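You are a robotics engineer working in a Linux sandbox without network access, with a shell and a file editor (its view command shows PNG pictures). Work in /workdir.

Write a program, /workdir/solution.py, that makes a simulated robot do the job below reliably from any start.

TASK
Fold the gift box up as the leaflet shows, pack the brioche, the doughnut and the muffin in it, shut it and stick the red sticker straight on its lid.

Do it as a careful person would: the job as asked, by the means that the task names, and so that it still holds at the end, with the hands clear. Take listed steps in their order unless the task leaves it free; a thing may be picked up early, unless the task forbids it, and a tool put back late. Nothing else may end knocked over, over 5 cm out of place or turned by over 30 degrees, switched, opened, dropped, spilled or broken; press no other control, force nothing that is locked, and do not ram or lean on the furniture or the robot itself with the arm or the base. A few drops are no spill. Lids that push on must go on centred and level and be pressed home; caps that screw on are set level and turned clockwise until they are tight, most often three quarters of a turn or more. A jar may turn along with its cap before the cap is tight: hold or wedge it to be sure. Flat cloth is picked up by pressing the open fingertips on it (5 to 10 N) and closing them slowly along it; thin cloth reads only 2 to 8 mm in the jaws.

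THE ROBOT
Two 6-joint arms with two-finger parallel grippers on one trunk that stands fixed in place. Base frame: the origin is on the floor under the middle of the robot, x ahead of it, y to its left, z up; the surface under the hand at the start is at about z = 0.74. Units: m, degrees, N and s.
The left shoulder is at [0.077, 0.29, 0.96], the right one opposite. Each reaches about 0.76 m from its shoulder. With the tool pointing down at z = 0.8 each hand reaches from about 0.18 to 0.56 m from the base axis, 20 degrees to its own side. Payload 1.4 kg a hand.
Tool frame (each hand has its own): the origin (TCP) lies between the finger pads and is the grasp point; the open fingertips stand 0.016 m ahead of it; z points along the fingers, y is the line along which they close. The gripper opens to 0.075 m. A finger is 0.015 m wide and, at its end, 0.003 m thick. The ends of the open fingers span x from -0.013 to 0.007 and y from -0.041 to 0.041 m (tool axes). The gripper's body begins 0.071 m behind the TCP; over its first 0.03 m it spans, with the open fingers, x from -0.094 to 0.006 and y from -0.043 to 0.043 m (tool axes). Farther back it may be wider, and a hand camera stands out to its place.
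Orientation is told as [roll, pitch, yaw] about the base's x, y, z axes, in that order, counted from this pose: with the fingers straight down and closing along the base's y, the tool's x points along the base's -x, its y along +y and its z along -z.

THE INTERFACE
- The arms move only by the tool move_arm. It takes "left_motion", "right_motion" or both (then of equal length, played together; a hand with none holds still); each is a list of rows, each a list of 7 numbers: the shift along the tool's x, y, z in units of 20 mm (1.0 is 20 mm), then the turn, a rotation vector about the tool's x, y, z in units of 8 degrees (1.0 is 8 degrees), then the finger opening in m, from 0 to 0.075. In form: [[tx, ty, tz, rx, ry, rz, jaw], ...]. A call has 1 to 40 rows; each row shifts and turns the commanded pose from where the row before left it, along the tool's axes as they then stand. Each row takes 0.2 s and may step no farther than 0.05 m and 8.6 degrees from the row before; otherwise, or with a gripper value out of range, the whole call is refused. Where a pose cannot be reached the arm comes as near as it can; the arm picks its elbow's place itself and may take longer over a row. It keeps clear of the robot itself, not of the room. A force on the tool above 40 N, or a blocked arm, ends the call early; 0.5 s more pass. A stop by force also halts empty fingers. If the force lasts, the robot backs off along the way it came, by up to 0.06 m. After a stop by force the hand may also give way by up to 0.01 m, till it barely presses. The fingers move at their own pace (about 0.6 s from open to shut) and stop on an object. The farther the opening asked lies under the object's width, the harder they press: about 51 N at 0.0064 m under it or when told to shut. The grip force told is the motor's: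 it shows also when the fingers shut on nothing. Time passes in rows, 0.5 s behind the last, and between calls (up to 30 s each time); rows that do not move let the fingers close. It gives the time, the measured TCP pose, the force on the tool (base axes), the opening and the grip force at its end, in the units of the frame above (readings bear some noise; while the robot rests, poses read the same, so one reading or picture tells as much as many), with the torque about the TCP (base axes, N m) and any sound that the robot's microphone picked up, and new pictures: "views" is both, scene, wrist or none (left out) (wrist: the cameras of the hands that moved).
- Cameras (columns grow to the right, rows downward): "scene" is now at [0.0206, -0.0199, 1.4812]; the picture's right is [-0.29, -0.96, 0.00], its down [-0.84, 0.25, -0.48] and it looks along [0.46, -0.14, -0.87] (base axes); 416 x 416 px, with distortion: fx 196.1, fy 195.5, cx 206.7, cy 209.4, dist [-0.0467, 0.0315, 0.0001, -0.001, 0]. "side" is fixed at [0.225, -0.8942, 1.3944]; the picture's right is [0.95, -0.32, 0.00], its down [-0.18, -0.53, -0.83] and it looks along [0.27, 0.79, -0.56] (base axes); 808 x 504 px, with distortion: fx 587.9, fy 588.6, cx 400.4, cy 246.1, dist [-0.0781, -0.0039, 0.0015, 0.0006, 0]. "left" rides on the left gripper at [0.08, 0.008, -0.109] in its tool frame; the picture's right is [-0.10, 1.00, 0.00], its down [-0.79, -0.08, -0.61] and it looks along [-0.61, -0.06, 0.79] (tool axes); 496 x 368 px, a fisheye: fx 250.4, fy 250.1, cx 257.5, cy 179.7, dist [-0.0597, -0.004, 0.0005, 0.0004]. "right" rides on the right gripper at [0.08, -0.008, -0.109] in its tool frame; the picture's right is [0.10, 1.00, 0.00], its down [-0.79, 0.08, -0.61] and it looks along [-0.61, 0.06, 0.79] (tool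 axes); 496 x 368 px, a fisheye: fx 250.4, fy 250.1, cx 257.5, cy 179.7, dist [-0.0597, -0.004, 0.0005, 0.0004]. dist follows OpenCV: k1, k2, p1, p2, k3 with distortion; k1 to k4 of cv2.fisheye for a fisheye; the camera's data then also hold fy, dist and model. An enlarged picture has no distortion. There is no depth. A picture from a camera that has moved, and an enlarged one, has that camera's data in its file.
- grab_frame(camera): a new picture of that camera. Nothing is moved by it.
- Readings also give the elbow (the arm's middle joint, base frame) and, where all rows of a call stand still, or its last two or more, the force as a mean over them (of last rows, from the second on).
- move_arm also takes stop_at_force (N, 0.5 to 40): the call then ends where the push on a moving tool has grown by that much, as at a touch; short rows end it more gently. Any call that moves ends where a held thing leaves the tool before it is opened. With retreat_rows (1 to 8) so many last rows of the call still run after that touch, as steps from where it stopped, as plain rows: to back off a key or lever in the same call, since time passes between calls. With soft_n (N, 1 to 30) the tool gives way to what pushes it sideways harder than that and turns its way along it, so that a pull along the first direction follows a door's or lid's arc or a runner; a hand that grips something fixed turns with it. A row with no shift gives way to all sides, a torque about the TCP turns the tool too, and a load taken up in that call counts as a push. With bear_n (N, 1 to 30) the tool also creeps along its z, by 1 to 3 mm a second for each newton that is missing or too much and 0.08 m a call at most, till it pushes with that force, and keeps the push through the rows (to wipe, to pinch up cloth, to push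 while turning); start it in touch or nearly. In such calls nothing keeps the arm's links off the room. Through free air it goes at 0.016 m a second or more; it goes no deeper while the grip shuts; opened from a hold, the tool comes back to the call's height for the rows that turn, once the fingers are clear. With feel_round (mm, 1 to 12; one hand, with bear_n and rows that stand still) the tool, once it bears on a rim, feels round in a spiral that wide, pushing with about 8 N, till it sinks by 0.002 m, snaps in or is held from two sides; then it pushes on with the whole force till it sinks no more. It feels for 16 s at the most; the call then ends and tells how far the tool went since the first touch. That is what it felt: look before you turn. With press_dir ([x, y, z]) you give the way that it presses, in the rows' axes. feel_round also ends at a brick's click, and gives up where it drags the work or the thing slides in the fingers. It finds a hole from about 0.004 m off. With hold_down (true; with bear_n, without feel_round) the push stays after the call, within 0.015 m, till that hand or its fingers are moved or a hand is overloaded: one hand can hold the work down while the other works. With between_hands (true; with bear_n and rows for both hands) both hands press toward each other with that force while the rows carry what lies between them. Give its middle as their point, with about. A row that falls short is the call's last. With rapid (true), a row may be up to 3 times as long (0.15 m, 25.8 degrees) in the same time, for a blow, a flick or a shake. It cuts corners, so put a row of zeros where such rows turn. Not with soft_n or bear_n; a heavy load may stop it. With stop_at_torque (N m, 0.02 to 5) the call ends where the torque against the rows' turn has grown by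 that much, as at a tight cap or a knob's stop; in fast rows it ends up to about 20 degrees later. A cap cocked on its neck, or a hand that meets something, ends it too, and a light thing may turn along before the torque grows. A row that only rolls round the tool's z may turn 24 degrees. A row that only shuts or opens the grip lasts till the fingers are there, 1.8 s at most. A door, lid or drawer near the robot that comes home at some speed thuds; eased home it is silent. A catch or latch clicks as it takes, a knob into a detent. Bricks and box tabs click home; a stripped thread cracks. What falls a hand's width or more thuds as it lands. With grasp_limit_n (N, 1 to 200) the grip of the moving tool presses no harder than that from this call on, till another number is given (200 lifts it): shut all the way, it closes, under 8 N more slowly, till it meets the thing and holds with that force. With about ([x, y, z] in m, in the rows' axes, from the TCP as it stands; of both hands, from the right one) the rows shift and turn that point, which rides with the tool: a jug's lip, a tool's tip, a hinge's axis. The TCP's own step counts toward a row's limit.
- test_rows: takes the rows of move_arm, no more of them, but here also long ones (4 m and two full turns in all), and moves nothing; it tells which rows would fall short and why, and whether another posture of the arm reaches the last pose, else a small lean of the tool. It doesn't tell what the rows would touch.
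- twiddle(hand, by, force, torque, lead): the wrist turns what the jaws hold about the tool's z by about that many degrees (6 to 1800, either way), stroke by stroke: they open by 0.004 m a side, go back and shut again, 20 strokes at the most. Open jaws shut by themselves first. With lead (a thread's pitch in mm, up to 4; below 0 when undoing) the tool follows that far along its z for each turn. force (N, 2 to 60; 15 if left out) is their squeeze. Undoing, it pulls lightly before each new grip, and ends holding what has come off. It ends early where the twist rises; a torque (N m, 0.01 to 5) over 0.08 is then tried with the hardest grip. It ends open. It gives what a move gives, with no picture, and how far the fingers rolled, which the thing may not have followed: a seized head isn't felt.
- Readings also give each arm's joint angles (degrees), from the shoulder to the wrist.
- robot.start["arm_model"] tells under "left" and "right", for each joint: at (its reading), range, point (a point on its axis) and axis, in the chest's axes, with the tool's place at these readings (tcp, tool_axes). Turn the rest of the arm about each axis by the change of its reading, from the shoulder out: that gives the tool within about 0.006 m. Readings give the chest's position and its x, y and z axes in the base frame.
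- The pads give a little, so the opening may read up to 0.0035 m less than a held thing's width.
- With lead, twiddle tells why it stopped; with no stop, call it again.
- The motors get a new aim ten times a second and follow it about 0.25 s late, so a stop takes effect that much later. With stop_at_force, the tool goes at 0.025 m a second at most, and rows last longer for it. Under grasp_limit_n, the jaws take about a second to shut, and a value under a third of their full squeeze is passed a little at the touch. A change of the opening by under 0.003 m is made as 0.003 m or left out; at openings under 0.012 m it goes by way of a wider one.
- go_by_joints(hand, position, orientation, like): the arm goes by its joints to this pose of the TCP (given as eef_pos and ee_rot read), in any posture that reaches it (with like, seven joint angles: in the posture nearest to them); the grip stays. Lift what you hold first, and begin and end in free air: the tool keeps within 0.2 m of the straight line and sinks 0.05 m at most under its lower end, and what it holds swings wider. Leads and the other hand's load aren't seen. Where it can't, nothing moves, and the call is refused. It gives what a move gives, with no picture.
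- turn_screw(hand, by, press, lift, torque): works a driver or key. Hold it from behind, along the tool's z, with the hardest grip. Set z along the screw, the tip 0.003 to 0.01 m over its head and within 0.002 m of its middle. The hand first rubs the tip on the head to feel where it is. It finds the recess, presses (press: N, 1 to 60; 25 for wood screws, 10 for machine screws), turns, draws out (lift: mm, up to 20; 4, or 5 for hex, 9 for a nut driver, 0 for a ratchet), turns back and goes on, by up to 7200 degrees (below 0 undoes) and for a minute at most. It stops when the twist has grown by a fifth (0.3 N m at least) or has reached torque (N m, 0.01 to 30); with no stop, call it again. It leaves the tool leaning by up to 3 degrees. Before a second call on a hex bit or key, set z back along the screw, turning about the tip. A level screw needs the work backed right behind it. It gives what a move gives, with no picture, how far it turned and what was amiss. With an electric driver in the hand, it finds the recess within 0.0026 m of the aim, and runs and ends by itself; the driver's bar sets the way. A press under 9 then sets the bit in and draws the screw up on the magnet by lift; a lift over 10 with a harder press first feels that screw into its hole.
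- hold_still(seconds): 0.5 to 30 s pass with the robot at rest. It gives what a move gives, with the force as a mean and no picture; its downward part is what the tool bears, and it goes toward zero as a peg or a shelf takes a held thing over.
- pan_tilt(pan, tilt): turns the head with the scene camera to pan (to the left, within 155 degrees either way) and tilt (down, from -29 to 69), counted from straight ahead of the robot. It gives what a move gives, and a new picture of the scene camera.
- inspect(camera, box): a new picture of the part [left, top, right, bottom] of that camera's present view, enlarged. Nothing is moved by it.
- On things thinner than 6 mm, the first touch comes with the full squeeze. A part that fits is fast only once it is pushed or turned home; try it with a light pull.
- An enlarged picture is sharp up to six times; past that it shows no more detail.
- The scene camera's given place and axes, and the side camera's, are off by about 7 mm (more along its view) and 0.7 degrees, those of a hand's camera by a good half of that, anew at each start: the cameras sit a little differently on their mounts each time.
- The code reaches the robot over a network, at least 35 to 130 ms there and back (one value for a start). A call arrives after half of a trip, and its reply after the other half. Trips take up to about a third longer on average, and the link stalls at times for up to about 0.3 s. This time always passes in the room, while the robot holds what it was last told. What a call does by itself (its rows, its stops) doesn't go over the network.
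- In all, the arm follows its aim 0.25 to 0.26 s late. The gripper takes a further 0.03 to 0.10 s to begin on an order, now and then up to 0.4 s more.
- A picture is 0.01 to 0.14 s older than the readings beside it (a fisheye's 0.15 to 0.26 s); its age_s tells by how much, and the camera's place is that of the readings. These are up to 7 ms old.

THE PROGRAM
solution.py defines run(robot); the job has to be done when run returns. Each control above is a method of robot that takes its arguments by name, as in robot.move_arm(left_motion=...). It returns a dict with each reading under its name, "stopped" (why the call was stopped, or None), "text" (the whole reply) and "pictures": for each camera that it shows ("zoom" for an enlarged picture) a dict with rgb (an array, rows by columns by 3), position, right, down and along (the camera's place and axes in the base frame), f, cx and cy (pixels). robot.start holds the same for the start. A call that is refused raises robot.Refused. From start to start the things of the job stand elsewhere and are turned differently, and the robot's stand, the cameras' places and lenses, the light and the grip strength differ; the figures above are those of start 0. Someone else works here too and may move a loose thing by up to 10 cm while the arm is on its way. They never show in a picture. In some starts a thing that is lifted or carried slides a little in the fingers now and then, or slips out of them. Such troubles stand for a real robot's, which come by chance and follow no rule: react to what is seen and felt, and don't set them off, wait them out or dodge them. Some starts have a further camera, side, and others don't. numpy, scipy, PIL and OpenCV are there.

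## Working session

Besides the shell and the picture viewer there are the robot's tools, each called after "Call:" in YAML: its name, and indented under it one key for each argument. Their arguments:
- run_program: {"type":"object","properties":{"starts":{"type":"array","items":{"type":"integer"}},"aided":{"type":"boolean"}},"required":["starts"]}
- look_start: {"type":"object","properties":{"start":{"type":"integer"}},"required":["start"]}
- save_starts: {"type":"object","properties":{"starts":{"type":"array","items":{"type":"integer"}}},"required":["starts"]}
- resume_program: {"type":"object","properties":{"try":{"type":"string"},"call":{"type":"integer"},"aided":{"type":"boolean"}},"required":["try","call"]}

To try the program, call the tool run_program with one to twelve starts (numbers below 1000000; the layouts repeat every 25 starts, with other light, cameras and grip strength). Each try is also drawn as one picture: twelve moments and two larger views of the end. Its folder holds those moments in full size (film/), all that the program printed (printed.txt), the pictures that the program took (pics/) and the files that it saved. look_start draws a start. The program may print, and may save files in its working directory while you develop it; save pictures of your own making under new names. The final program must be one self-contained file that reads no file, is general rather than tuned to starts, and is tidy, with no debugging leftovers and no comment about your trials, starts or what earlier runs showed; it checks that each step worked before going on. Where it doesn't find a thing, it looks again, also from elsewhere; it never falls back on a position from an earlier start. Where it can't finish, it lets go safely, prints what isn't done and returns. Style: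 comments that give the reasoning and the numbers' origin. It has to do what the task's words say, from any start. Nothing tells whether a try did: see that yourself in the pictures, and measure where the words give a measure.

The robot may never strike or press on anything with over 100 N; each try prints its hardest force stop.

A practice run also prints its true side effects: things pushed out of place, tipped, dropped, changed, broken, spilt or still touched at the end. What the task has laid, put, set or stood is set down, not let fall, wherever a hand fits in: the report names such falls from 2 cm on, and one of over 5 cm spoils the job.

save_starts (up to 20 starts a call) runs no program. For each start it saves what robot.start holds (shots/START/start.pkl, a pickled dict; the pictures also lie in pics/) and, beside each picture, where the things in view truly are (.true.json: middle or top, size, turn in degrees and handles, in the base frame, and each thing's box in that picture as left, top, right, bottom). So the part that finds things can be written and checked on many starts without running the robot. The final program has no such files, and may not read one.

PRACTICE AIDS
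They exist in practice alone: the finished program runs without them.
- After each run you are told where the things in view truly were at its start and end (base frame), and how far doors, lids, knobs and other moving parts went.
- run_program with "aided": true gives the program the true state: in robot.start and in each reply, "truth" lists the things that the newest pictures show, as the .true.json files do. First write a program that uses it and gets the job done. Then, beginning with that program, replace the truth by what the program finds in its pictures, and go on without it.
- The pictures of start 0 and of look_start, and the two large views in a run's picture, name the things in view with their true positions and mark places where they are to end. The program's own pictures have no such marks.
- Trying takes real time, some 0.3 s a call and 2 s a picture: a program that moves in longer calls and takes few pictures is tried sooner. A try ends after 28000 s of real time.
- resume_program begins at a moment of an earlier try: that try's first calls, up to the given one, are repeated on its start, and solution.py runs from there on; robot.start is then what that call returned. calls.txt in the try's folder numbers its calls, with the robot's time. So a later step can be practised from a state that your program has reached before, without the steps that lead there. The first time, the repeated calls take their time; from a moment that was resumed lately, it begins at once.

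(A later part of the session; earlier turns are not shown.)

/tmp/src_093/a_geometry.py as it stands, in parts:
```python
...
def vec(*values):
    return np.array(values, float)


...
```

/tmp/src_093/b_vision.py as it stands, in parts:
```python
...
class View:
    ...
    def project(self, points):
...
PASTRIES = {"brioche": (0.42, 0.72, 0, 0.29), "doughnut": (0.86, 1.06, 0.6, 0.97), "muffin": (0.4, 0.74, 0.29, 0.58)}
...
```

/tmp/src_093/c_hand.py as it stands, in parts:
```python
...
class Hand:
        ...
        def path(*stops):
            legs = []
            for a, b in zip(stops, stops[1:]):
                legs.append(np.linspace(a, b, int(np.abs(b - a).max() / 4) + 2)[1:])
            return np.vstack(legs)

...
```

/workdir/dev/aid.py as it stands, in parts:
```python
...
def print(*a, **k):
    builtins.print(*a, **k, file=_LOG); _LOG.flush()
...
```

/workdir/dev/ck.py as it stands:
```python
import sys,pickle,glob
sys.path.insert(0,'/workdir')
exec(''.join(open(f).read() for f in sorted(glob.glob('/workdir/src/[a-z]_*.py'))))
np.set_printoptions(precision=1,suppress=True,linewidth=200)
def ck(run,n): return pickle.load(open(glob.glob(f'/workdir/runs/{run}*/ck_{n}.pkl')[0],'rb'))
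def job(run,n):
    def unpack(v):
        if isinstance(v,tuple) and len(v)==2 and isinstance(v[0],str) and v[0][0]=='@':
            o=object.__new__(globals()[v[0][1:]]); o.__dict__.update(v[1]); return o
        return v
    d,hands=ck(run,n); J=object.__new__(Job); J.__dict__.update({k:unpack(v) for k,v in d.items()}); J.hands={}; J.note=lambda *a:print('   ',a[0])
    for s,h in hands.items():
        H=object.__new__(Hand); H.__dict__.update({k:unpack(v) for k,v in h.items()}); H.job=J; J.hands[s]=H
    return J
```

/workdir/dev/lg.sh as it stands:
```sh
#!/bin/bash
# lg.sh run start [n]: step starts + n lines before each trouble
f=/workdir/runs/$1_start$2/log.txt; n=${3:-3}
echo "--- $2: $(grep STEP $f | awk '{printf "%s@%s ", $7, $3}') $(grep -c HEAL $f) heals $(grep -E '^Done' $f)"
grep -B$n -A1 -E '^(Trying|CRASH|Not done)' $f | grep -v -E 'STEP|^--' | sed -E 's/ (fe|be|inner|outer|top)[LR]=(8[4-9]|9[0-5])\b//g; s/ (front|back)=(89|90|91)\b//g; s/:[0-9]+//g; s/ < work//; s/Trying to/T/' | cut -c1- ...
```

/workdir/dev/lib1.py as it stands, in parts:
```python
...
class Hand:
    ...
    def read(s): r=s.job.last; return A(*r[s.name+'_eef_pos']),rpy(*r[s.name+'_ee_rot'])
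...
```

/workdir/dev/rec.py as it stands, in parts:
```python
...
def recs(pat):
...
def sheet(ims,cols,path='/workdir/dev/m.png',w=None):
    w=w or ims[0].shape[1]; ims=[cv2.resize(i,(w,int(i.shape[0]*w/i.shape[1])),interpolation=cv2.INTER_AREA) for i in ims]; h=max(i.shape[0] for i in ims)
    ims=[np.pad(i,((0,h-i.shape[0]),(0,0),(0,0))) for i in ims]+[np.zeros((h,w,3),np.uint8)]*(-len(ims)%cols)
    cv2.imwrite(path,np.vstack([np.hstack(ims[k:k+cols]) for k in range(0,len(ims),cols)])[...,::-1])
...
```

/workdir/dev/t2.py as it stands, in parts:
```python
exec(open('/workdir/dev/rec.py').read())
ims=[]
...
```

```bash
cd /workdir && for s in 209 223 206 215 219; do dev/lg.sh 094 $s 2 150; done; cat dev/s.sh; cat dev/rec.py
```

```text
--- 209: 0@0s 1@30s 2@288s 3@417s 4@767s 5@872s 6@1005s 7@1102s  0 heals Done.
--- 223: 0@0s 1@28s 1@71s 2@905s 3@1063s 4@1367s 4@1536s 4@1697s 5@1825s 6@1954s 7@2049s  1 heals Done.
#43   !! ['left hand out of reach, approached as far as the arm can: row 1 (row 1: the arm would meet the other arm; short by 0.015 m and 2.0 degrees)
#44   !! ['left hand out of reach, approached as far as the arm can: row 1 (row 1: the arm would meet the other arm; short by 0.015 m and 2.0 degrees)
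T raise the front wall: an arm stopped: left hand out of reach, approached as far as the arm can: row 1 (row 1: the arm would meet the other arm; shor
   at send < move < move < move < move < move < move < move < move < grasp < pull_free < clear_blank < raise_front 
#982 1531s put err[0 2 0] w=32.3 F[0 0 0] box[0 0 1] 0 t0 | brioch inhand[25 -62 -4] onbox[2 -14 18] tNone 
#984 1534s packed err[-2 1 -3] w=58.3 F[1 0 -1] box[0 0 1] 0 t0 | doughn inhand[139 263 -71] onbox[200 266 17] tNone 
T pack the pastries: not in the box: doughnut.
   at pack_pastries
#1119 1691s put err[0 0 0] w=32.9 F[0 0 0] box[0 0 1] 0 t0 | brioch inhand[25 -61 -4] onbox[2 -14 18] tNone 
#1121 1694s packed err[-1 0 -4] w=57.9 F[0 -1 0] box[0 0 1] 0 t0 | doughn inhand[143 263 -70] onbox[204 264 17] tNone 
T pack the pastries: not in the box: doughnut.
   at pack_pastries
--- 206: 0@0s 1@31s 2@219s 3@349s 4@678s 5@800s 6@887s 7@986s  0 heals Done.
--- 215: 0@0s 1@19s 2@142s 3@299s 4@674s 5@790s 6@876s 7@972s 7@1052s  0 heals Done.
#658   look left share 0.75 d [0 -20 -1] [-1 1 -2] sd [1.1 0.7 0.9] 
#659   look left share 0.85 d [2 -21 -2] [-1 1 -2] sd [1.5 0.9 1.1] 
T stick the sticker on: the left camera does not find the box in its place.
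   at look < approach < place_sticker < label lid=91 tuck=88 wingL=94 wingR=96
--- 219: 0@0s 1@28s 2@167s 3@319s 4@652s 5@754s 6@839s 7@931s 7@989s  0 heals Done.
#652 981s off err[1 -1 -1] w=0.1 F[0 1 0] box[0 0 1] -0 t0 | red st inhand[31 15 -28] onbox[-318 -358 140] t48 yaw-17 
#654   !! ['stopped in row 7 (right hand): the force on the tool passed its limit at 40 N (the readings are from after the stop); the commanded pose i
T stick the sticker on: an arm stopped: stopped in row 7 (right hand): the force on the tool passed its limit at 40 N (the readings are from after the
   at send < move < move < travel < approach < place_sticker < label lid=91 tuck=88 wingL=95 wingR=96
#!/bin/bash
# s.sh run start from to [width]: compact log lines between call numbers
awk -v a=$3 -v b=$4 '{ if (match($0,/#[0-9]+/)) n=substr($0,RSTART+1,RLENGTH-1)+0; if (n>=a && n<=b) print }' /workdir/runs/$1_start$2/log.txt | sed -E 's/ (fe|be|inner|outer|top)[LR]=(8[4-9]|9[0-5])\b//g; s/ (front|back)=(89|90|91)\b//g; s/^#([0-9]+) [0-9]+s/\1/; s/.*heard: /   /; s/ t0//; s/ +/ /g' | cut -c1-${5:-150}
exec(open('/workdir/dev/ck.py').read())
def recs(pat):
    for d in sorted(glob.glob(f'/workdir/runs/{pat}*')):
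        try: f=open(d+'/recs.pkl','rb')
        except FileNotFoundError: continue
        while True:
            try: r=pickle.load(f)
            except EOFError: break
            r['data']['rgb']=cv2.imdecode(np.frombuffer(r['data']['png'],np.uint8),1)
            v=View(r['data']); v.p,v.R=r['p'],r['R']; r['view']=v; r['run']=d.split('/')[-1]; r['box']=Box(*r['box']); yield r
def draw(view,box,balls,col=(0,255,0),im=None,scale=2):
    im=cv2.resize(view.rgb,None,fx=scale,fy=scale) if im is None else im
    e=Edges(view,box,balls,0.002)
    for p in (view.project(e.points)+.5)*scale-.5: cv2.circle(im,(int(p[0]),int(p[1])),1,col,-1)
    return im
def sheet(ims,cols,path='/workdir/dev/m.png',w=None):
    w=w or ims[0].shape[1]; ims=[cv2.resize(i,(w,int(i.shape[0]*w/i.shape[1])),interpolation=cv2.INTER_AREA) for i in ims]; h=max(i.shape[0] for i in ims)
    ims=[np.pad(i,((0,h-i.shape[0]),(0,0),(0,0))) for i in ims]+[np.zeros((h,w,3),np.uint8)]*(-len(ims)%cols)
    cv2.imwrite(path,np.vstack([np.hstack(ims[k:k+cols]) for k in range(0,len(ims),cols)])[...,::-1])
def tb(r):
    t=r['tbox']; R,b=rot(W,t['yaw']+90),t['tilt'] if t['tilt']>8 else 0
    return Box(R,vec(*t['centre'][:2],TABLE)-R[:,0]*.052*(1-cos(b)),{**r['true'],'base':-b,'back':r['true'].get('back',0)-b})
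```

```bash
cd /workdir && sed -E 's/ err\[[^]]*\]//; s/ tNone.*//; s/ +/ /g' runs/094_start222/log.txt | cut -c1-150 | head -90
```

```text
== #0 0s real 0s STEP 0 find the things try 0
#6 muffin score 0.99 off[-16 9]
#6 brioche score 0.99 off[-14 5]
#6 doughnut score 1.00 off[-16 4]
 edge 0.298(0.30) left 0.365(0.35) sticker off[-8 10 0] 1
#15 12s mount left [-2.3 3. 0.6] [ 0.1 0. -0.2] 
#17 look left share 0.56 d [-11 11 1] [-1 -1 4] sd [1.1 0.8 1.5] 
#22 21s mount right [ 5.8 -4.7 -1.4] [ 0.1 0. -0.2] 
#24 look right share 0.85 d [-11 7 0] [0 0 0] sd [1. 0.6 1.4] 
== #25 26s real 26s STEP 1 raise the front wall try 0
#26 survey share 0.92 sd [0.4 0.3 1.6] moved [0 0 0] off[-11 7] 0.7 front=-5(-0)
#27 26s pull brioche yaw -15 way [11.6 43.5 0. ] 
#27 26s pin [-23. 83.3 16.7] 12 0 
#36 look left share 0.40 d [-3 -1 0] [0 0 0] sd [0.9 0.8 1.5] 
#36 look left share 0.40 d [-3 -1 0] [0 1 0] sd [1. 0.8 1.6] 
Trying to raise the front wall: the left camera does not find the box in its place.
 at look:1234 < grasp:1447 < pull_free:1506 < clear_blank:1816 < raise_front:1821 
== #48 58s real 104s STEP 1 raise the front wall try 1
#49 survey share 0.87 sd [0.4 0.3 1.6] moved [2 14 0] off[-10 8] 0.3 front=-7(0)
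#50 58s pull brioche yaw 0 way [ 0. 50. 0.] 
#50 58s pin [ 36.6 -144.1 16.7] 12 0 
#53 look right share 0.93 d [1 -13 4] [0 0 1] sd [0.6 0.6 1.3] 
#57 brioche score 0.68 off[47 9]
#60 brioche score 0.87 off[24 3]
#62 look left share 0.63 d [-6 -22 -6] [-1 1 0] sd [2.2 0.8 1.9] 
#63 look left share 0.66 d [-10 -23 -4] [0 0 1] sd [2.7 0.7 1.9] 
Trying to raise the front wall: the left camera does not find the box in its place.
 at look:1234 < grasp:1447 < pull_free:1506 < clear_blank:1816 < raise_front:1821 innerL=8 outerL=4 topL=8
== #76 88s real 212s STEP 1 raise the front wall try 2
#77 survey share 0.87 sd [0.4 0.3 1.5] moved [7 45 0] off[-11 8] 0.2 front=-8(0)
#78 88s pull doughnut yaw -30 way [12.5 21.7 0. ] 
#78 88s pin [-29. -60.5 16.7] 12 0 
#87 look left share 0.75 d [-7 -17 -6] [-1 0 1] sd [1.8 0.7 1.6] 
#94 111s taken doughnut -30 -3 w=32.8 F[0 0 0] box[2 20 1] -2 t0 | doughn inhand[5 14 1] onbox[77 175 18]
#95 !! ['stopped in row 1 (left hand): the held thing left the tool; the commanded pose is now the measured one']
#98 121s c2.5 15 g1.0 w=20.2 F[1 0 1] box[1 20 1] -2 t0 | doughn inhand[4 15 0] onbox[84 189 19]
#99 125s c2.5 32 g1.6 w=20.2 F[0 0 -1] box[1 20 1] -2 t0 | doughn inhand[4 15 1] onbox[90 204 20]
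#101 127s pulled w=34.2 F[0 0 0] box[1 20 1] -2 t0 | doughn inhand[4 14 -5] onbox[94 217 18]
#107 135s put w=34.2 F[-1 0 0] box[2 20 1] -2 t0 | doughn inhand[-36 -133 -1] onbox[93 217 18]
#113 143s pull muffin yaw 0 way [ 0. 25. 0.] 
#113 143s pin [171.8 -92.5 16.1] 6 1 
#116 look right share 0.85 d [-1 16 2] [0 0 -1] sd [0.6 0.5 1.6] 
#122 look left share 0.65 d [1 11 2] [1 0 -1] sd [2.7 0.8 3.2] 
#126 167s taken muffin 0 -3 w=33.8 F[0 0 0] box[0 0 1] -0 t0 | muffin inhand[4 -3 0] onbox[165 164 18]
#128 !! ['stopped in row 1 (left hand): the held thing left the tool; the commanded pose is now the measured one']
#130 177s c2.5 16 g1.6 w=21.0 F[0 0 0] box[0 0 1] -0 t0 | muffin inhand[4 -2 -1] onbox[163 182 17]
#131 181s c2.5 32 g1.6 w=21.0 F[0 -1 0] box[0 0 1] -0 t0 | muffin inhand[5 -1 0] onbox[161 199 17]
#133 183s pulled w=33.9 F[-1 0 -1] box[0 0 1] -0 t0 | muffin inhand[6 -4 0] onbox[158 211 18]
#139 191s put w=33.9 F[0 0 0] box[0 0 1] -0 t0 | doughn inhand[-39 -134 -3] onbox[93 217 18]
#145 201s pull brioche yaw -30 way [27.5 47.6 0. ] 
#145 201s pin [-82.4 -12.7 12.4] 12 0 
#160 225s taken brioche -30 -3 w=33.4 F[0 1 -1] box[0 0 1] 0 t0 | brioch inhand[2 1 -2] onbox[20 222 17]
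#161 !! ['stopped in row 1 (left hand): the held thing left the tool; the commanded pose is now the measured one']
#164 234s c2.5 10 g2.0 w=20.8 F[1 1 -1] box[1 1 1] 0 t0 | brioch inhand[0 -2 -2] onbox[23 223 19]
#165 238s c2.5 17 g1.2 w=20.8 F[1 -2 0] box[1 1 1] 0 t0 | brioch inhand[-1 -6 -1] onbox[24 227 18]
#166 242s c3.75 20 g1.9 w=20.8 F[0 -1 1] box[1 1 1] 0 t0 | brioch inhand[-2 -6 -1] onbox[25 229 18]
#167 246s c5.0 25 g1.8 w=21.0 F[-1 -4 0] box[1 1 1] 0 t0 | brioch inhand[-2 -7 -3] onbox[27 232 17]
#168 250s c5.0 32 g2.1 w=21.0 F[0 -3 1] box[1 1 1] 0 t0 | brioch inhand[-5 -8 -4] onbox[28 236 17]
#169 253s c5.0 64 g0.0 w=20.5 F[0 1 -1] box[1 1 1] 0 t0 | brioch inhand[-27 -48 -7] onbox[24 224 19]
#171 256s pulled w=33.4 F[-1 0 0] box[1 1 1] 0 t0 | brioch inhand[-30 -62 -5] onbox[24 224 19]
#177 264s put w=33.4 F[-1 0 0] box[1 1 1] 0 t0 | doughn inhand[-39 -134 -3] onbox[92 216 18]
#183 273s pull brioche yaw -15 way [12.9 48.3 0. ] 
#183 273s pin [-22.9 -84.5 16.7] 12 0 
#197 295s taken brioche -15 -3 w=34.6 F[-2 -1 0] box[0 -1 1] -0 t0 | brioch inhand[2 -1 0] onbox[21 223 18]
#199 300s c2.5 8 g1.4 w=20.3 F[-2 -1 1] box[0 -1 1] -0 t0 | brioch inhand[0 -5 -1] onbox[23 226 18]
#200 304s c3.75 12 g1.6 w=20.3 F[1 -2 0] box[0 -1 1] -0 t0 | brioch inhand[0 -8 -1] onbox[23 228 18]
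#201 308s c5.0 17 g2.5 w=20.3 F[0 -2 1] box[0 -1 1] -0 t0 | brioch inhand[0 -9 -2] onbox[25 231 17]
#202 312s c5.0 24 g2.8 w=20.3 F[0 -3 3] box[0 -1 1] -0 t0 | brioch inhand[-2 -10 -3] onbox[24 237 17]
#203 316s c6.25 29 g2.9 w=20.6 F[-1 -5 2] box[0 0 1] -0 t0 | brioch inhand[-4 -10 -5] onbox[24 240 15]
#204 319s c7.5 34 g3.6 w=20.6 F[-1 -5 3] box[1 2 1] -1 t0 | brioch inhand[-6 -11 -8] onbox[19 243 14]
#205 323s c7.5 79 g0.1 w=23.0 F[1 -1 0] box[1 2 1] -1 t0 | brioch inhand[-21 -56 -10] onbox[19 240 17]
#207 326s pulled w=34.1 F[0 -1 -1] box[1 2 1] -1 t0 | brioch inhand[-18 -73 -4] onbox[19 240 18]
#216 335s put w=34.1 F[-2 0 1] box[-1 8 1] -2 t0 | brioch inhand[-100 -96 -1] onbox[19 238 17]
#222 344s pull brioche yaw -30 way [20. 34.6 0. ] 
#222 344s pin [-88.3 -36.7 11.6] 12 0 
#235 366s taken brioche -30 -3 w=32.3 F[0 0 0] box[0 0 1] -1 t0 | brioch inhand[1 0 -1] onbox[18 235 17]
#237 371s c2.5 9 g1.2 w=21.0 F[0 -1 0] box[0 0 1] -1 t0 | brioch inhand[-1 -4 -2] onbox[20 236 17]
#238 375s c3.75 14 g1.9 w=21.0 F[-1 -1 1] box[0 0 1] -1 t0 | brioch inhand[-2 -6 -2] onbox[21 238 16]
#239 379s c3.75 21 g2.8 w=21.0 F[1 -3 1] box[0 0 1] -1 t0 | brioch inhand[-4 -7 -5] onbox[23 243 15]
#240 383s c5.0 26 g2.0 w=21.0 F[-1 -2 2] box[0 0 1] -1 t0 | brioch inhand[-6 -7 -6] onbox[23 248 14]
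#241 387s c5.0 60 g0.0 w=20.6 F[0 -1 0] box[0 0 1] -1 t0 | brioch inhand[-24 -37 -8] onbox[23 247 16]
#243 389s pulled w=33.6 F[0 1 1] box[0 0 1] -1 t0 | brioch inhand[-30 -57 8] onbox[21 241 29]
#248 396s put w=33.6 F[-1 0 1] box[2 -30 1] 1 t0 | doughn inhand[-39 -134 -2] onbox[92 238 18]
#254 survey share 0.52 sd [0.6 0.7 2.7] moved [-5 -96 0] off[-9 12] 0.1 
#255 survey share 0.31 sd [0.7 1.7 3.3] moved [-4 -84 1] off[-8 27] 0.0 
Trying to raise the front wall: a pastry clings to the blank.
 at clear_blank:1817 < raise_front:1821 innerL=6 topL=6
== #258 405s real 1058s STEP 1 raise the front wall try 3
== END #258 405s real 1058s innerL=6 topL=5
```

```bash
cd /workdir && tail -qn1 runs/094_start*/log.txt | cut -c1-50; cat > dev/t1.py <<'EOF'
exec(open('/workdir/dev/rec.py').read())
ims=[]
for pat,lo,hi in (('094_start201',488,492),('094_start224',880,985),('094_start223',900,990)):
    for r in recs(pat):
        if r['kind'] in PASTRIES and lo<=r['count']<=hi:
            v=r['view']; print(r['run'],r['count'],r['kind'],np.round(r['place'],3), v.rgb.shape, np.round(v.p,2))
            if v.p[2]<1.2:
                im=v.rgb.copy(); c=v.project(r['place']); cv2.circle(im,(int(c[0]),int(c[1])),6,(0,255,255),2); cv2.putText(im,f"{r['run'][-3:]} {r['count']} {r['kind']}",(5,20),0,.7,(255,255,0),2); ims.append(im)
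sheet(ims[:12],4,w=380)
EOF
python3 dev/t1.py
```

```text
== END #532 785s real 1313s front=90 back=89 feL=9
== END #346 463s real 586s front=28 back=34
== END #670 1067s real 1827s front=89 back=91 lid=
== END #777 1186s real 2158s front=89 back=91 lid=
== END #270 412s real 601s front=75 back=63
== END #707 1125s real 1982s front=89 back=91 lid=
== END #700 1051s real 1827s front=89 back=91 lid=
== END #258 405s real 1058s innerL=6 topL=5
== END #1442 2156s real 3528s front=89 back=91 lid
== END #1256 1821s real 3132s front=90 back=90 feL
094_start201 490 doughnut [0.4 0.2 0.8] (368, 496, 3) [0.2 0.3 0.8]
094_start224 884 muffin [0.4 0.4 0.8] (368, 496, 3) [0.3 0.5 0.8]
094_start224 902 brioche [0.5 0.  0.8] (416, 416, 3) [0.  0.  1.5]
094_start224 902 doughnut [0.6 0.4 0.8] (416, 416, 3) [0.  0.  1.5]
094_start224 902 muffin [0.4 0.4 0.8] (416, 416, 3) [0.  0.  1.5]
094_start224 906 muffin [0.4 0.4 0.8] (368, 496, 3) [0.3 0.5 0.9]
094_start224 912 muffin [0.4 0.4 0.8] (368, 496, 3) [0.3 0.5 0.8]
094_start224 929 brioche [0.5 0.  0.8] (416, 416, 3) [0.  0.  1.5]
094_start224 929 doughnut [0.6 0.4 0.8] (416, 416, 3) [0.  0.  1.5]
094_start224 929 muffin [0.4 0.4 0.8] (416, 416, 3) [0.  0.  1.5]
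094_start224 933 muffin [0.4 0.4 0.8] (368, 496, 3) [0.3 0.5 0.9]
094_start224 939 muffin [0.4 0.4 0.8] (368, 496, 3) [0.3 0.5 0.8]
094_start224 954 brioche [0.5 0.  0.8] (416, 416, 3) [0.  0.  1.5]
094_start224 954 doughnut [0.6 0.4 0.8] (416, 416, 3) [0.  0.  1.5]
094_start224 954 muffin [0.4 0.4 0.8] (416, 416, 3) [0.  0.  1.5]
094_start224 958 muffin [0.4 0.4 0.8] (368, 496, 3) [0.3 0.5 0.9]
094_start224 964 muffin [0.4 0.4 0.8] (368, 496, 3) [0.3 0.5 0.8]
094_start224 979 brioche [0.5 0.  0.8] (416, 416, 3) [0.  0.  1.5]
094_start224 979 doughnut [0.6 0.4 0.8] (416, 416, 3) [0.  0.  1.5]
094_start224 979 muffin [0.4 0.4 0.8] (416, 416, 3) [0.  0.  1.5]
094_start224 984 brioche [0.5 0.  0.8] (416, 416, 3) [0.  0.  1.5]
094_start224 984 doughnut [0.6 0.4 0.8] (416, 416, 3) [0.  0.  1.5]
094_start224 984 muffin [0.4 0.4 0.8] (416, 416, 3) [0.  0.  1.5]
094_start223 908 doughnut [0.5 0.5 0.8] (416, 416, 3) [0.  0.  1.5]
094_start223 908 brioche [0.4 0.2 0.8] (416, 416, 3) [0.  0.  1.5]
094_start223 908 muffin [0.4 0.1 0.8] (416, 416, 3) [0.  0.  1.5]
094_start223 912 doughnut [0.5 0.5 0.8] (368, 496, 3) [0.4 0.5 0.9]
094_start223 916 doughnut [0.5 0.5 0.8] (368, 496, 3) [0.4 0.5 0.8]
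094_start223 933 doughnut [0.5 0.5 0.8] (416, 416, 3) [0.  0.  1.5]
094_start223 933 brioche [0.4 0.2 0.8] (416, 416, 3) [0.  0.  1.5]
094_start223 933 muffin [0.4 0.1 0.8] (416, 416, 3) [0.  0.  1.5]
094_start223 937 doughnut [0.5 0.5 0.8] (368, 496, 3) [0.4 0.5 0.9]
094_start223 943 doughnut [0.5 0.5 0.8] (368, 496, 3) [0.4 0.5 0.8]
094_start223 959 doughnut [0.5 0.5 0.8] (416, 416, 3) [0.  0.  1.5]
094_start223 959 brioche [0.4 0.2 0.8] (416, 416, 3) [0.  0.  1.5]
094_start223 959 muffin [0.4 0.1 0.8] (416, 416, 3) [0.  0.  1.5]
094_start223 963 doughnut [0.5 0.5 0.8] (368, 496, 3) [0.4 0.5 0.9]
094_start223 969 doughnut [0.5 0.5 0.8] (368, 496, 3) [0.4 0.5 0.8]
094_start223 986 doughnut [0.5 0.5 0.8] (416, 416, 3) [0.  0.  1.5]
094_start223 986 brioche [0.4 0.2 0.8] (416, 416, 3) [0.  0.  1.5]
094_start223 986 muffin [0.4 0.1 0.8] (416, 416, 3) [0.  0.  1.5]
```

View /workdir/dev/m.png

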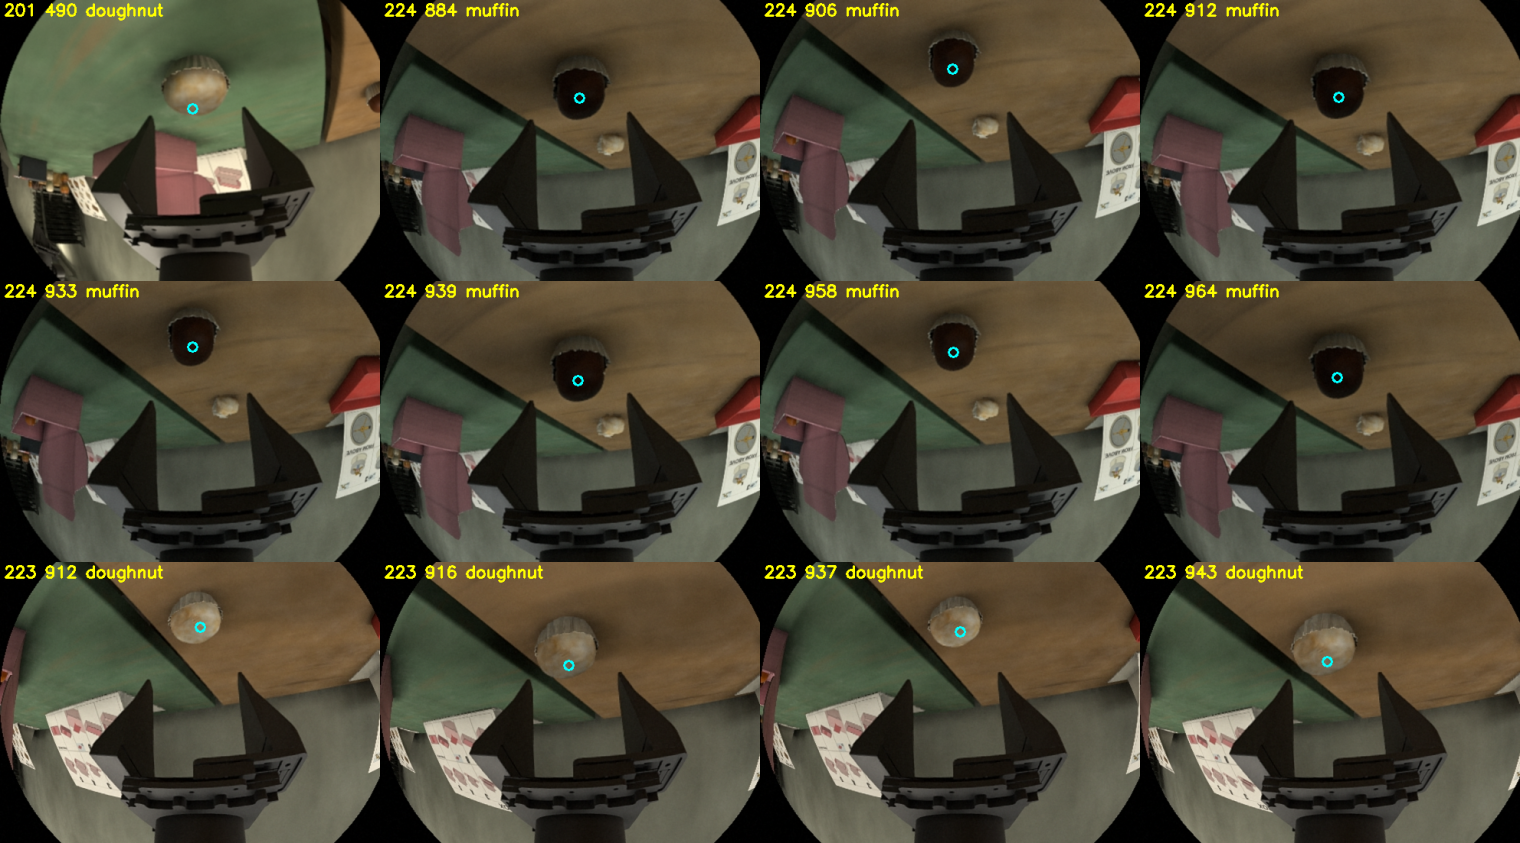

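```bash
cd /workdir && dev/s.sh 094 224 875 930 170; echo; dev/s.sh 094 223 905 935 170; echo; grep -h "taken" runs/094_start*/log.txt | sed -E 's/ err\[[^]]*\]//; s/ box\[.*\|//; s/ onbox.*//; s/ F\[[^]]*\]//' | awk '{k=$4; if (c[$4 $5]++<3) print}' | cut -c1-90 | head -50
```

```text
#884 muffin score 0.40 off[-4 3]
889 taken muffin -15 0 err[-1 0 -1] w=31.7 F[-1 0 0] box[0 0 1] -1 | muffin inhand[4 -4 -2] onbox[24 329 18] tNone 
898 put err[0 -1 0] w=34.5 F[0 0 0] box[0 0 1] -1 | brioch inhand[12 -57 -4] onbox[1 -68 18] tNone 
900 packed err[0 1 -4] w=57.6 F[0 0 0] box[0 0 1] -1 | muffin inhand[-12 339 -69] onbox[24 329 18] tNone 
#902 brioche score 0.70 off[-5 0]
#912 muffin score 0.45 off[-1 1]
917 taken muffin -15 0 err[-1 0 -1] w=34.5 F[-1 -1 1] box[0 0 1] -1 | muffin inhand[2 -2 -2] onbox[24 328 18] tNone 
925 put err[0 0 -1] w=34.5 F[0 0 1] box[0 0 1] -1 | brioch inhand[14 -64 -3] onbox[1 -68 18] tNone 
927 packed err[0 1 -7] w=57.6 F[0 0 -1] box[0 0 1] -1 | muffin inhand[-11 333 -66] onbox[24 329 18] tNone 
#929 brioche score 0.70 off[-5 0]

906 packed err[-1 1 -6] w=57.8 F[-1 1 0] box[0 0 1] 0 | brioch inhand[10 -3 -67] onbox[2 -14 18] tNone 
#912 doughnut score 0.52 off[4 4]
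#916 doughnut score 0.57 off[13 -2]
921 taken doughnut -15 0 err[2 1 2] w=32.0 F[1 0 0] box[0 0 1] 0 | doughn inhand[-15 4 -6] onbox[199 274 17] tNone 
929 put err[-1 0 0] w=34.7 F[0 0 0] box[0 0 1] 0 | brioch inhand[25 -61 -5] onbox[2 -14 18] tNone 
931 packed err[-1 0 -4] w=57.8 F[-1 0 -1] box[0 0 1] 0 | doughn inhand[134 267 -70] onbox[197 270 17] tNone 

#341 538s taken muffin -15 0 w=32.6 muffin inhand[1 -6 -2]
#465 715s taken brioche -90 8 w=34.2 brioch inhand[3 12 -5]
#170 237s taken muffin -15 0 w=33.5 muffin inhand[-1 -2 -1]
#191 260s taken doughnut -45 0 w=33.3 doughn inhand[-1 8 -1]
#214 288s taken brioche -75 0 w=33.1 brioch inhand[3 3 -2]
#444 716s taken brioche -30 4 w=32.2 brioch inhand[-9 1 -5]
#471 750s taken doughnut -15 0 w=33.2 doughn inhand[1 -5 -1]
#495 782s taken muffin -15 0 w=32.5 muffin inhand[2 -8 -2]
#45 57s taken muffin -45 -3 w=33.1 muffin inhand[0 -2 -1]
#81 130s taken muffin -30 -3 w=33.1 muffin inhand[3 -4 -2]
#298 482s taken doughnut -15 0 w=32.8 doughn inhand[9 -5 -2]
#502 791s taken brioche -15 0 w=34.0 brioch inhand[7 -5 -2]
#529 822s taken doughnut -15 0 w=33.8 doughn inhand[12 -7 -2]
#58 72s taken doughnut -30 0 w=32.6 doughn inhand[0 2 -2]
#79 99s taken brioche -75 0 w=33.1 brioch inhand[0 -8 -4]
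#438 702s taken brioche -15 0 w=32.2 brioch inhand[17 6 -3]
#128 187s taken muffin -30 0 w=32.7 muffin inhand[3 -4 -1]
#450 678s taken brioche -60 0 w=33.1 brioch inhand[-1 0 -2]
#94 111s taken doughnut -30 -3 w=32.8 doughn inhand[5 14 1]
#126 167s taken muffin 0 -3 w=33.8 muffin inhand[4 -3 0]
#160 225s taken brioche -30 -3 w=33.4 brioch inhand[2 1 -2]
#197 295s taken brioche -15 -3 w=34.6 brioch inhand[2 -1 0]
#235 366s taken brioche -30 -3 w=32.3 brioch inhand[1 0 -1]
#77 101s taken doughnut -75 -3 w=34.3 doughn inhand[0 3 3]
#115 166s taken brioche -45 -3 w=33.1 brioch inhand[-17 12 -3]
#158 249s taken brioche -45 -3 w=33.5 brioch inhand[-15 11 -2]
#203 338s taken brioche -60 -3 w=32.4 brioch inhand[-4 1 -2]
#47 58s taken doughnut -45 -3 w=32.6 doughn inhand[-1 3 1]
#85 131s taken doughnut -60 -3 w=34.1 doughn inhand[5 -1 -1]
#124 207s taken doughnut -45 -3 w=34.1 doughn inhand[2 -2 -6]
#160 267s taken brioche -90 -3 w=33.4 brioch inhand[2 1 -1]
#211 362s taken brioche 15 -3 w=32.3 brioch inhand[3 -2 -3]
#254 440s taken brioche 0 -3 w=32.1 brioch inhand[0 0 -3]
#331 578s taken brioche 15 -3 w=33.0 brioch inhand[4 1 -1]
#366 645s taken muffin 0 0 w=32.3 muffin inhand[-1 -5 0]
```

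```bash
cd /workdir && sed -n 1,62p src/g_lid.py
```

```text
# ---------------------------------------------------------------- packing and shutting

def tuck_aim(box, side, angle, jaw=0, press=0):
    """The tuck flap 25 mm deep in the jaws."""
    tip = box.on("tuck", 235, 30 * side, tuck=angle)
    R = leaning(side, 20, 90 - box.angles["back"] - box.angles["lid"] - angle, 1)
    return aim(box, tip, R, jaw, 0, -press * W, at=box.on("lid", 209.3, 30 * side))


def wing_aim(box, side, angle, off=3, ahead=0):
    """The front finger on the outside of a wing, and the rear finger behind the lid, which may give way ahead."""
    name = "wing" + SIDE_NAME[side]
    tip = box.on(name, 160, 143 * side, -off, **{name: angle}) - ahead * U
    jaw = box.on("lid", 160, 0)[0] - tip[0] + np.interp(angle, (90, 140), (12, 4))
    return aim(box, tip, leaning(side, 52), np.clip(jaw, 20, 70), side)


def backstop_aim(box, side, off=0, force=0):
    """The flat side of the shut fingers behind the back wall; the hand lies out past the lid."""
    R = rot(W, -side * 3) @ rot(U, -side * 62) @ tool(W, V)
    return aim(box, (58.5 + off, 42 * side, 36), R, 0, 0, -force * U)


def tucking_aim(box, side, lid, tuck, off=1):
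    """The front fingertip on the outside of the tuck flap and the rear one on the lid. The forces
    are those of the two creases."""
    tip = box.on("tuck", 240, -35 * side, -off, lid=lid, tuck=tuck)
    push = np.interp(tuck, (45, 110), (0, 2.5)) * rot(V, -lid - tuck) @ -U + lid / 28 * rot(V, -lid) @ -U
    R = leaning(side, 15, -np.clip(lid - 32, 0, 36), 1)
    return aim(box, tip, R, np.interp(tuck, (60, 100), (50, 36)), -side, push)


def lid_aim(box, side, lid, press=0, lean=5, jaw=60):
    """The rear finger on the lid, and the front finger clear of the box."""
    return aim(box, box.on("lid", 183, -35 * side, -1, lid=lid), leaning(side, 15, -lean, 1), jaw, side, -press * W)


def shutting_aims(shape, side):
    stop = backstop_aim(shape, -side, 14)
    alone = [tuck_aim(shape, side, 0, 50).backed(0.045), tuck_aim(shape, side, 84)]
    paired = [tucking_aim(shape, side, 0, 45, 10).backed(0.035), tucking_aim(shape, side, 52, 103),
              tucking_aim(shape, side, 70, 106), lid_aim(shape, side, 72), lid_aim(shape, side, 90)]
    return [(side, goal) for goal in alone] + [(side, goal, stop) for goal in paired] + [(-side, stop), (-side, stop.backed(0.03))]


class Lid(Sides):
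    def pack(self, name):
        """Puts a pastry in the farthest free place: the box is 220 mm long inside, a pastry takes 66."""
        hand, box = self.hands[1], self.box
        v = max(range(-66, 67, 3), key=lambda v: min([62] + [abs(v - taken) for taken in self.packed.values()]))
        self.take(name)
        # The pastry passes 12 mm over the wall.
        hand.travel(pastry_aim(box.world((-25, 170, 0)), heading(box.R), 66 + hand.laden[2]))
        hand.move(pastry_aim(box.world((-15, v, 0)), heading(box.R), 68 + hand.laden[2]))
        self.look(hand)
        self.set_down(box.world((-5, v, 0)), heading(box.R), 1.5)
        self.note("packed", hand, name)

    def pack_pastries(self):
        self.survey()
```

```bash
cd /workdir && sed -E 's/ err\[[^]]*\]//; s/ tNone.*//; s/ +/ /g; s/ t0 \|/|/; s/ F\[[^]]*\]//' runs/094_start224/log.txt | grep -E "pull|taken|put|Trying|pin" | head -52 | cut -c1-120; cat dev/ck.py; ls runs/094_start224/film
```

```text
#28 30s pull doughnut yaw -45 way [35.4 35.4 0. ] 
#28 30s pin [-89. 47.5 17.7] 12 0 
#47 58s taken doughnut -45 -3 w=32.6 box[0 0 1] -1| doughn inhand[-1 3 1] onbox[42 211 20]
#57 85s pulled w=34.1 box[0 0 1] -1| doughn inhand[-47 -40 -8] onbox[49 227 17]
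#63 93s put w=34.1 box[0 0 1] -1| doughn inhand[-59 -215 -4] onbox[50 226 17]
#69 103s pull doughnut yaw -60 way [34.6 20. 0. ] 
#69 103s pin [-72.9 140.3 16.5] 9 1 
#85 131s taken doughnut -60 -3 w=34.1 box[0 1 1] -1| doughn inhand[5 -1 -1] onbox[50 224 18]
#96 163s pulled w=34.3 box[0 1 1] -1| doughn inhand[-65 -21 -11] onbox[60 253 13]
#102 172s put w=34.3 box[0 1 1] -1| doughn inhand[-44 -187 -6] onbox[60 253 13]
#108 182s pull doughnut yaw -45 way [14.1 14.1 0. ] 
#108 182s pin [-94.9 65.4 17.9] 12 0 
#124 207s taken doughnut -45 -3 w=34.1 box[0 0 1] -1| doughn inhand[2 -2 -6] onbox[53 245 13]
#131 222s pulled w=33.7 box[0 0 1] -1| doughn inhand[0 -3 -10] onbox[85 286 13]
#140 233s put w=33.7 box[-1 1 1] -1| doughn inhand[-19 -156 -5] onbox[85 285 13]
#146 243s pull brioche yaw -90 way [-50. 0. 0.] 
#146 243s pin [-88.9 89.4 17.7] -10 0 
#160 267s taken brioche -90 -3 w=33.4 box[0 0 1] -1| brioch inhand[2 1 -1] onbox[-40 204 18]
#174 310s pulled w=34.1 box[27 34 1] 16| brioch inhand[14 13 -10] onbox[-59 205 14]
Trying to raise the front wall: the left hand cannot reach.
 at joints_for:799 < rows_to:833 < move:1056 < move:842 < shelve:1557 < pull_free:1525 < clear_blank:1816 < raise_front:
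#182 319s put w=33.9 box[28 34 1] 16| brioch inhand[37 14 -6] onbox[-52 203 13]
#196 338s pull brioche yaw 15 way [-16.8 62.8 0. ] 
#196 338s pin [ -5.7 -215.6 16.8] 12 0 
#211 362s taken brioche 15 -3 w=32.3 box[0 0 1] -0| brioch inhand[3 -2 -3] onbox[-50 201 17]
#223 396s pulled w=34.1 box[-2 0 1] 1| brioch inhand[26 -75 -2] onbox[-49 211 17]
#231 407s put w=34.1 box[-2 0 1] 1| doughn inhand[-22 -156 -9] onbox[120 229 13]
#237 415s pull brioche yaw 0 way [ 0. 60. 0.] 
#237 415s pin [-77.4 53.6 17.9] 12 0 
#254 440s taken brioche 0 -3 w=32.1 box[0 0 1] -1| brioch inhand[0 0 -3] onbox[-52 210 17]
#268 479s pulled w=33.7 box[2 4 1] -1| brioch inhand[10 -60 -1] onbox[-51 231 17]
#276 490s put w=33.7 box[1 5 1] -1| doughn inhand[-18 -156 -6] onbox[116 226 13]
#282 500s pull muffin yaw -15 way [ 6.5 24.1 0. ] 
#282 500s pin [ 0.3 -155.8 16.7] 12 0 
#298 524s taken muffin -15 -3 w=33.2 box[0 -1 1] -0| muffin inhand[5 -6 0] onbox[147 166 18]
#305 540s pulled w=33.9 box[0 0 1] -0| muffin inhand[5 -6 -5] onbox[166 212 18]
#311 548s put w=33.9 box[0 0 1] -0| doughn inhand[-19 -158 -6] onbox[116 226 13]
#317 557s pull brioche yaw 15 way [-11.6 43.5 0. ] 
#317 557s pin [ -11.7 -131.9 16.7] 12 0 
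#331 578s taken brioche 15 -3 w=33.0 box[1 0 1] -0| brioch inhand[4 1 -1] onbox[-48 222 18]
#342 611s pulled w=34.1 box[0 0 1] -0| brioch inhand[15 -65 -3] onbox[-60 243 16]
#348 619s put w=34.1 box[0 0 1] -0| doughn inhand[-20 -156 -7] onbox[116 226 13]
#366 645s taken muffin 0 0 w=32.3 box[0 0 1] -0| muffin inhand[-1 -5 0] onbox[166 211 18]
#374 653s put w=32.1 box[0 0 1] -0| doughn inhand[-19 -156 -6] onbox[116 226 13]
#391 673s taken doughnut -15 0 w=32.6 box[0 0 1] -0| doughn inhand[20 -7 -5] onbox[117 227 13]
#396 679s put w=32.3 box[0 0 1] -0| doughn inhand[20 -8 -6] onbox[175 367 14]
#413 699s taken brioche -15 0 w=32.6 box[0 0 1] -0| brioch inhand[11 -2 -4] onbox[-60 242 16]
#419 706s put w=32.6 box[0 0 1] -0| brioch inhand[11 -5 -4] onbox[83 383 18]
#450 747s taken muffin -15 0 w=32.1 box[-3 -1 1] -2| muffin inhand[6 -3 -1] onbox[268 38 18]
#458 756s put w=32.1 box[-3 -1 1] -2| muffin inhand[10 -2 -2] onbox[246 293 18]
#862 1377s taken brioche -15 0 w=32.6 box[0 0 1] -1| brioch inhand[6 -6 -3] onbox[99 311 16]
#870 1387s put w=32.6 box[0 0 1] -1| brioch inhand[4 -2 -3] onbox[0 -67 22]
import sys,pickle,glob
sys.path.insert(0,'/workdir')
exec(''.join(open(f).read() for f in sorted(glob.glob('/workdir/src/[a-z]_*.py'))))
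np.set_printoptions(precision=1,suppress=True,linewidth=200)
def ck(run,n): return pickle.load(open(glob.glob(f'/workdir/runs/{run}*/ck_{n}.pkl')[0],'rb'))
def job(run,n):
    def unpack(v):
        if isinstance(v,tuple) and len(v)==2 and isinstance(v[0],str) and v[0][0]=='@':
            o=object.__new__(globals()[v[0][1:]]); o.__dict__.update(v[1]); return o
        return v
    d,hands=ck(run,n); J=object.__new__(Job); J.__dict__.update({k:unpack(v) for k,v in d.items()}); J.hands={}; J.note=lambda *a:print('   ',a[0])
    for s,h in hands.items():
        H=object.__new__(Hand); H.__dict__.update({k:unpack(v) for k,v in h.items()}); H.job=J; J.hands[s]=H
    return J
00_0s.png
01_46s.png
02_96s.png
03_177s.png
04_276s.png
05_428s.png
06_625s.png
07_772s.png
08_956s.png
09_1239s.png
10_1523s.png
11_1822s.png
```

```bash
cd /workdir && grep -n "def find_pastry" -A22 /tmp/src_084/b_vision.py; grep -n "def is_pink" -B1 -A14 src/b_vision.py; cat > dev/t2.py <<'EOF'
exec(open('/workdir/dev/rec.py').read())
import re,os
out=[]
for pat in ('07[5-9]_','08[0-4]_','094_'):
    for r in recs(pat):
        if r['kind'] in PASTRIES and r['view'].p[2]<1.0:
            ns=sorted(int(re.findall(r'\d+',os.path.basename(f))[0]) for f in glob.glob(f"/workdir/runs/{r['run']}/ck_*.pkl"))
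            n=[k for k in ns if k>=r['count']]
            if not n or n[0]>r['count']+14: continue
            d,h=ck(r['run'],n[0])
            if r['kind'] not in d['things']: continue
            t=vec(*d['things'][r['kind']]['centre'])+d.get('offset',np.zeros(3))
            v=r['view']; data=dict(r['data']); data['rgb']=None
            out.append(dict(run=r['run'],count=r['count'],name=r['kind'],data=data,p=v.p,R=v.R,truth=t,place=r['place'],left=d['left_edge']))
pickle.dump(out,open('/tmp/pastry_set.pkl','wb')); print(len(out))
EOF
python3 dev/t2.py
```

```text
285:def find_pastry(view, name, near, half, possible=None):
286-    """Where a round patch of the pastry's colour is, 50 mm across, and how clearly it stands out.
287-    possible tells of points whether a pastry can be seen there."""
288-    points, rgb = view.plan(near, half + 0.04, 0.002)
289-    r, g, b = np.moveaxis(cv2.GaussianBlur(rgb, (0, 0), 1), -1, 0)
290-    g_low, g_high, b_low, b_high = PASTRIES[name]
291-    mask = (g > g_low * r) & (g < g_high * r) & (b > b_low * r) & (b < b_high * r)
292-    if name == "doughnut":
293-        # The robot's own parts can have its hue, but are darker.
294-        mask &= g > 0.9 * np.median(g)
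295-    if possible:
296-        mask[mask] = possible(points[mask])
297-    radius = np.hypot(*np.mgrid[-20:21, -20:21]) * 2
298-    disc, ring = radius < 20, (radius > 32) & (radius < 41)
299-    score = cv2.filter2D(mask.astype(np.float32), -1, disc / disc.sum() - 2 * ring / ring.sum())[20:-20, 20:-20]
300-    place = points[20:-20, 20:-20][np.unravel_index(score.argmax(), score.shape)]
301-    for _ in range(2 * int(score.max() > 0)):
302-        place = points[mask & (np.linalg.norm(points - place, axis=-1) < 0.033)].mean(0)
303-    return place, score.max()
304-
305-
306-def map_table(view):
307-    """The green table's near and left edges, and points on the leaflets that stand on it."""
52-
53:def is_pink(rgb):
54-    """Pink has more red than green, and, unlike wood or pastry, about as much blue as green."""
55-    r, g, b = np.moveaxis(rgb.astype(np.float32), -1, 0)
56-    tone = (r - g) / (r + g + 20)
57-    return (tone > 0.045) & (tone < 0.33) & (b > 0.82 * g)
58-
59-
60-def is_green(rgb):
61-    r, g, b = np.moveaxis(rgb, -1, 0)
62-    return (g > 1.12 * r) & (g > 1.05 * b)
63-
64-
65-def outline_samples():
66-    """Points every 4 mm along all panels' outlines: owner, place, direction and outward normal."""
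67-    rows = []
310
```

```bash
cd /workdir && sed -n 1,150p src/c_hand.py
```

```text
# ---------------------------------------------------------------- moving a hand

class Aim:
    """A true pose of the TCP, the opening, and the force and torque that the hand is to exert."""

    def __init__(self, p, R, jaw, wrench=np.zeros(6)):
        self.p, self.R, self.jaw, self.wrench = p, R, jaw, wrench

    def moved(self, shift):
        return Aim(self.p + shift, self.R, self.jaw)

    def backed(self, distance):
        return self.moved(-distance * self.R[:, 2])

    def pushing(self, force, lever=np.zeros(3)):
        return Aim(self.p, self.R, self.jaw, np.r_[force, np.cross(lever, force)])

    def carried(self, box, moved_box):
        """The same hold on a box that has moved."""
        R = moved_box.R @ box.R.T
        return Aim(moved_box.p + R @ (self.p - box.p), R @ self.R, self.jaw)

    def opened(self, jaw):
        return Aim(self.p, self.R, jaw, self.wrench)


def fingertip(jaw, finger):
    """The end of the +y or -y finger's inner face (0: midway), in the tool's axes."""
    return vec(0.001, finger * jaw / 2, 0.016)


def aim(box, tip, R, jaw, finger=0, push=(0, 0, 0), at=None):
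    """The aim that puts a fingertip at tip and pushes there (or at another point). Places and the
    opening are in mm, the push in N, all in the box's axes."""
    R, force = box.R @ R, box.R @ np.asarray(push, float)
    p = box.world(tip) - R @ fingertip(jaw / 1000, finger)
    lever = box.world(tip if at is None else at) - p
    return Aim(p, R, jaw / 1000, np.r_[force, np.cross(lever, force)])


def between(p0, R0, p1, R1, step, degrees):
    """Evenly spaced poses from the first (left out) to the second."""
    swing = rotvec(R0.T @ R1)
    count = int(max(np.linalg.norm(p1 - p0) / step, np.degrees(np.linalg.norm(swing)) / degrees)) + 1
    return [(p0 + (p1 - p0) * k, R0 @ turn(swing * k)) for k in np.arange(1, count + 1) / count]


# The variances of a hand's error, for the few millimetres and degrees that the robot's data tell of.
FIRST_DOUBT = np.diag(np.r_[[0.02] * 3, [0.03] * 3, [0.01] * 3, [0.012] * 3]**2)


class Hand:
    """One arm. It makes up for the soft joints and for the gap between reading and truth."""

    def __init__(self, job, side):
        self.job, self.side = job, side
        self.name = SIDE_NAME[side][1:]
        self.command = self.reading()
        self.jaw = float(np.clip(self.width(), 0, 0.075))
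        self.limit = 200
        self.lag = np.zeros(6)
        # What the camera has shown of the reading's error: six joint offsets, then a shift and turn.
        self.error = np.zeros(12)
        self.doubt = FIRST_DOUBT
        self.mount, self.calibrated = (np.eye(3), np.zeros(3)), False
        # Whether it holds the box, and if it carries a pastry or the sticker, how it took that.
        self.holding, self.laden = False, None
        self.goal = Aim(*self.pose(), self.jaw)

    def value(self, key):
        return self.job.state[f"{self.name}_{key}"]

    def reading(self):
        R = Rotation.from_euler("xyz", self.value("ee_rot"), degrees=True).as_matrix()
        return vec(*self.value("eef_pos")), R @ np.diag([-1, 1, -1])

    def q(self):
        return np.delete(self.value("joint angles"), 2)

    def width(self):
        return self.value("gripper_width")

    def force(self):
        return vec(*self.value("contact_force"))

    def error_map(self, q):
        return np.hstack([jacobian(self.side, q), np.eye(6)])

    def pose(self):
        p, R = self.reading()
        twist = self.error_map(self.q()) @ self.error
        return p + twist[:3], turn(twist[3:]) @ R

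    def tip(self, finger=0):
        """Where a fingertip is, in mm in the box's axes."""
        p, R = self.pose()
        return self.job.box.local(p + R @ fingertip(self.width(), finger))

    def readings(self, p, R):
        """The joint readings at which the tool is truly at these poses."""
        twist = jacobian(self.side, joints(self.side, p, R)) @ self.error[:6] + self.error[6:]
        return joints(self.side, p - twist[..., :3], turn(-twist[..., 3:]) @ R)

    def joints_for(self, p, R):
        q = self.readings(p, R)
        if joint_margin(q) < -18:
            raise Trouble(f"the {self.name} hand cannot reach")
        twist = self.error_map(q) @ self.error
        return within_range(self.side, q, p - twist[:3], turn(-twist[3:]) @ R)

    def ease(self, p, R, jaw, room, wrench=None):
        """The margin, in degrees, with which the hand takes poses. A millimetre of room counts as a
        degree, and the joints' ends count as 4 degrees farther, as so much of a turn is not missed."""
        q = joints(self.side, p, R)
        margin = joint_margin(q)
        near = margin > -15
        if near.any():
            read = self.readings(p[near], R[near])
            gap = np.minimum(room.clearance(self.side, q[near], jaw), off_plate(self.side, read, jaw)[0])
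            if wrench is not None:
                # A command that would meet the plate is refused, even if the hand never gets there.
                gap = np.minimum(gap, off_plate(self.side, read + wind_up(self.side, read, wrench[near]), jaw)[0] + 0.008)
            # The last degrees of the elbow give hardly any more reach.
            spare = UPPER_ARM * FOREARM / (UPPER_ARM + FOREARM) * (1 - cos(read[:, 2] - ELBOW_KINK))
            margin[near] = np.minimum(joint_margin(read) + 4, 1000 * np.minimum(gap, spare + 0.002))
        return margin

    def ease_of(self, goals, room):
        p, R = np.array([goal.p for goal in goals]), np.array([goal.R for goal in goals])
        return self.ease(p, R, max(goal.jaw for goal in goals), room)

    def allowed(self, q):
        """The pose for a posture, held back from the joints' ends and from the plate."""
        q = np.clip(q, JOINT_RANGE[:, 0] + [1, 1, -6, 1, 1, 1], JOINT_RANGE[:, 1] - 1)
        p, R, _ = forward(self.side, q)
        gap, way = off_plate(self.side, q, max(self.jaw, self.width()))
        return p + np.clip(0.001 - gap, 0, 0.015) * unit(way + 1e-9 * U), R

    def rows_to(self, goal, step, degrees):
        """The rows from the present command to a goal, in a straight line as far as the joints allow."""
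        q, poses = self.joints_for(goal.p, goal.R), [self.command]
        for pose in between(*self.command, *self.allowed(q + wind_up(self.side, q, goal.wrench) + self.lag), step, degrees):
            poses += between(*poses[-1], *self.allowed(joints(self.side, *pose)), 0.049, 8.5)
        openings = np.linspace(self.jaw, goal.jaw, len(poses))[1:]
        self.command, self.jaw, self.goal = poses[-1], goal.jaw, goal
        return [[*(p1 - p) @ R / 0.02, *np.degrees(rotvec(R.T @ R1)) / 8, opening]
                for (p, R), (p1, R1), opening in zip(poses, poses[1:], openings)]
```

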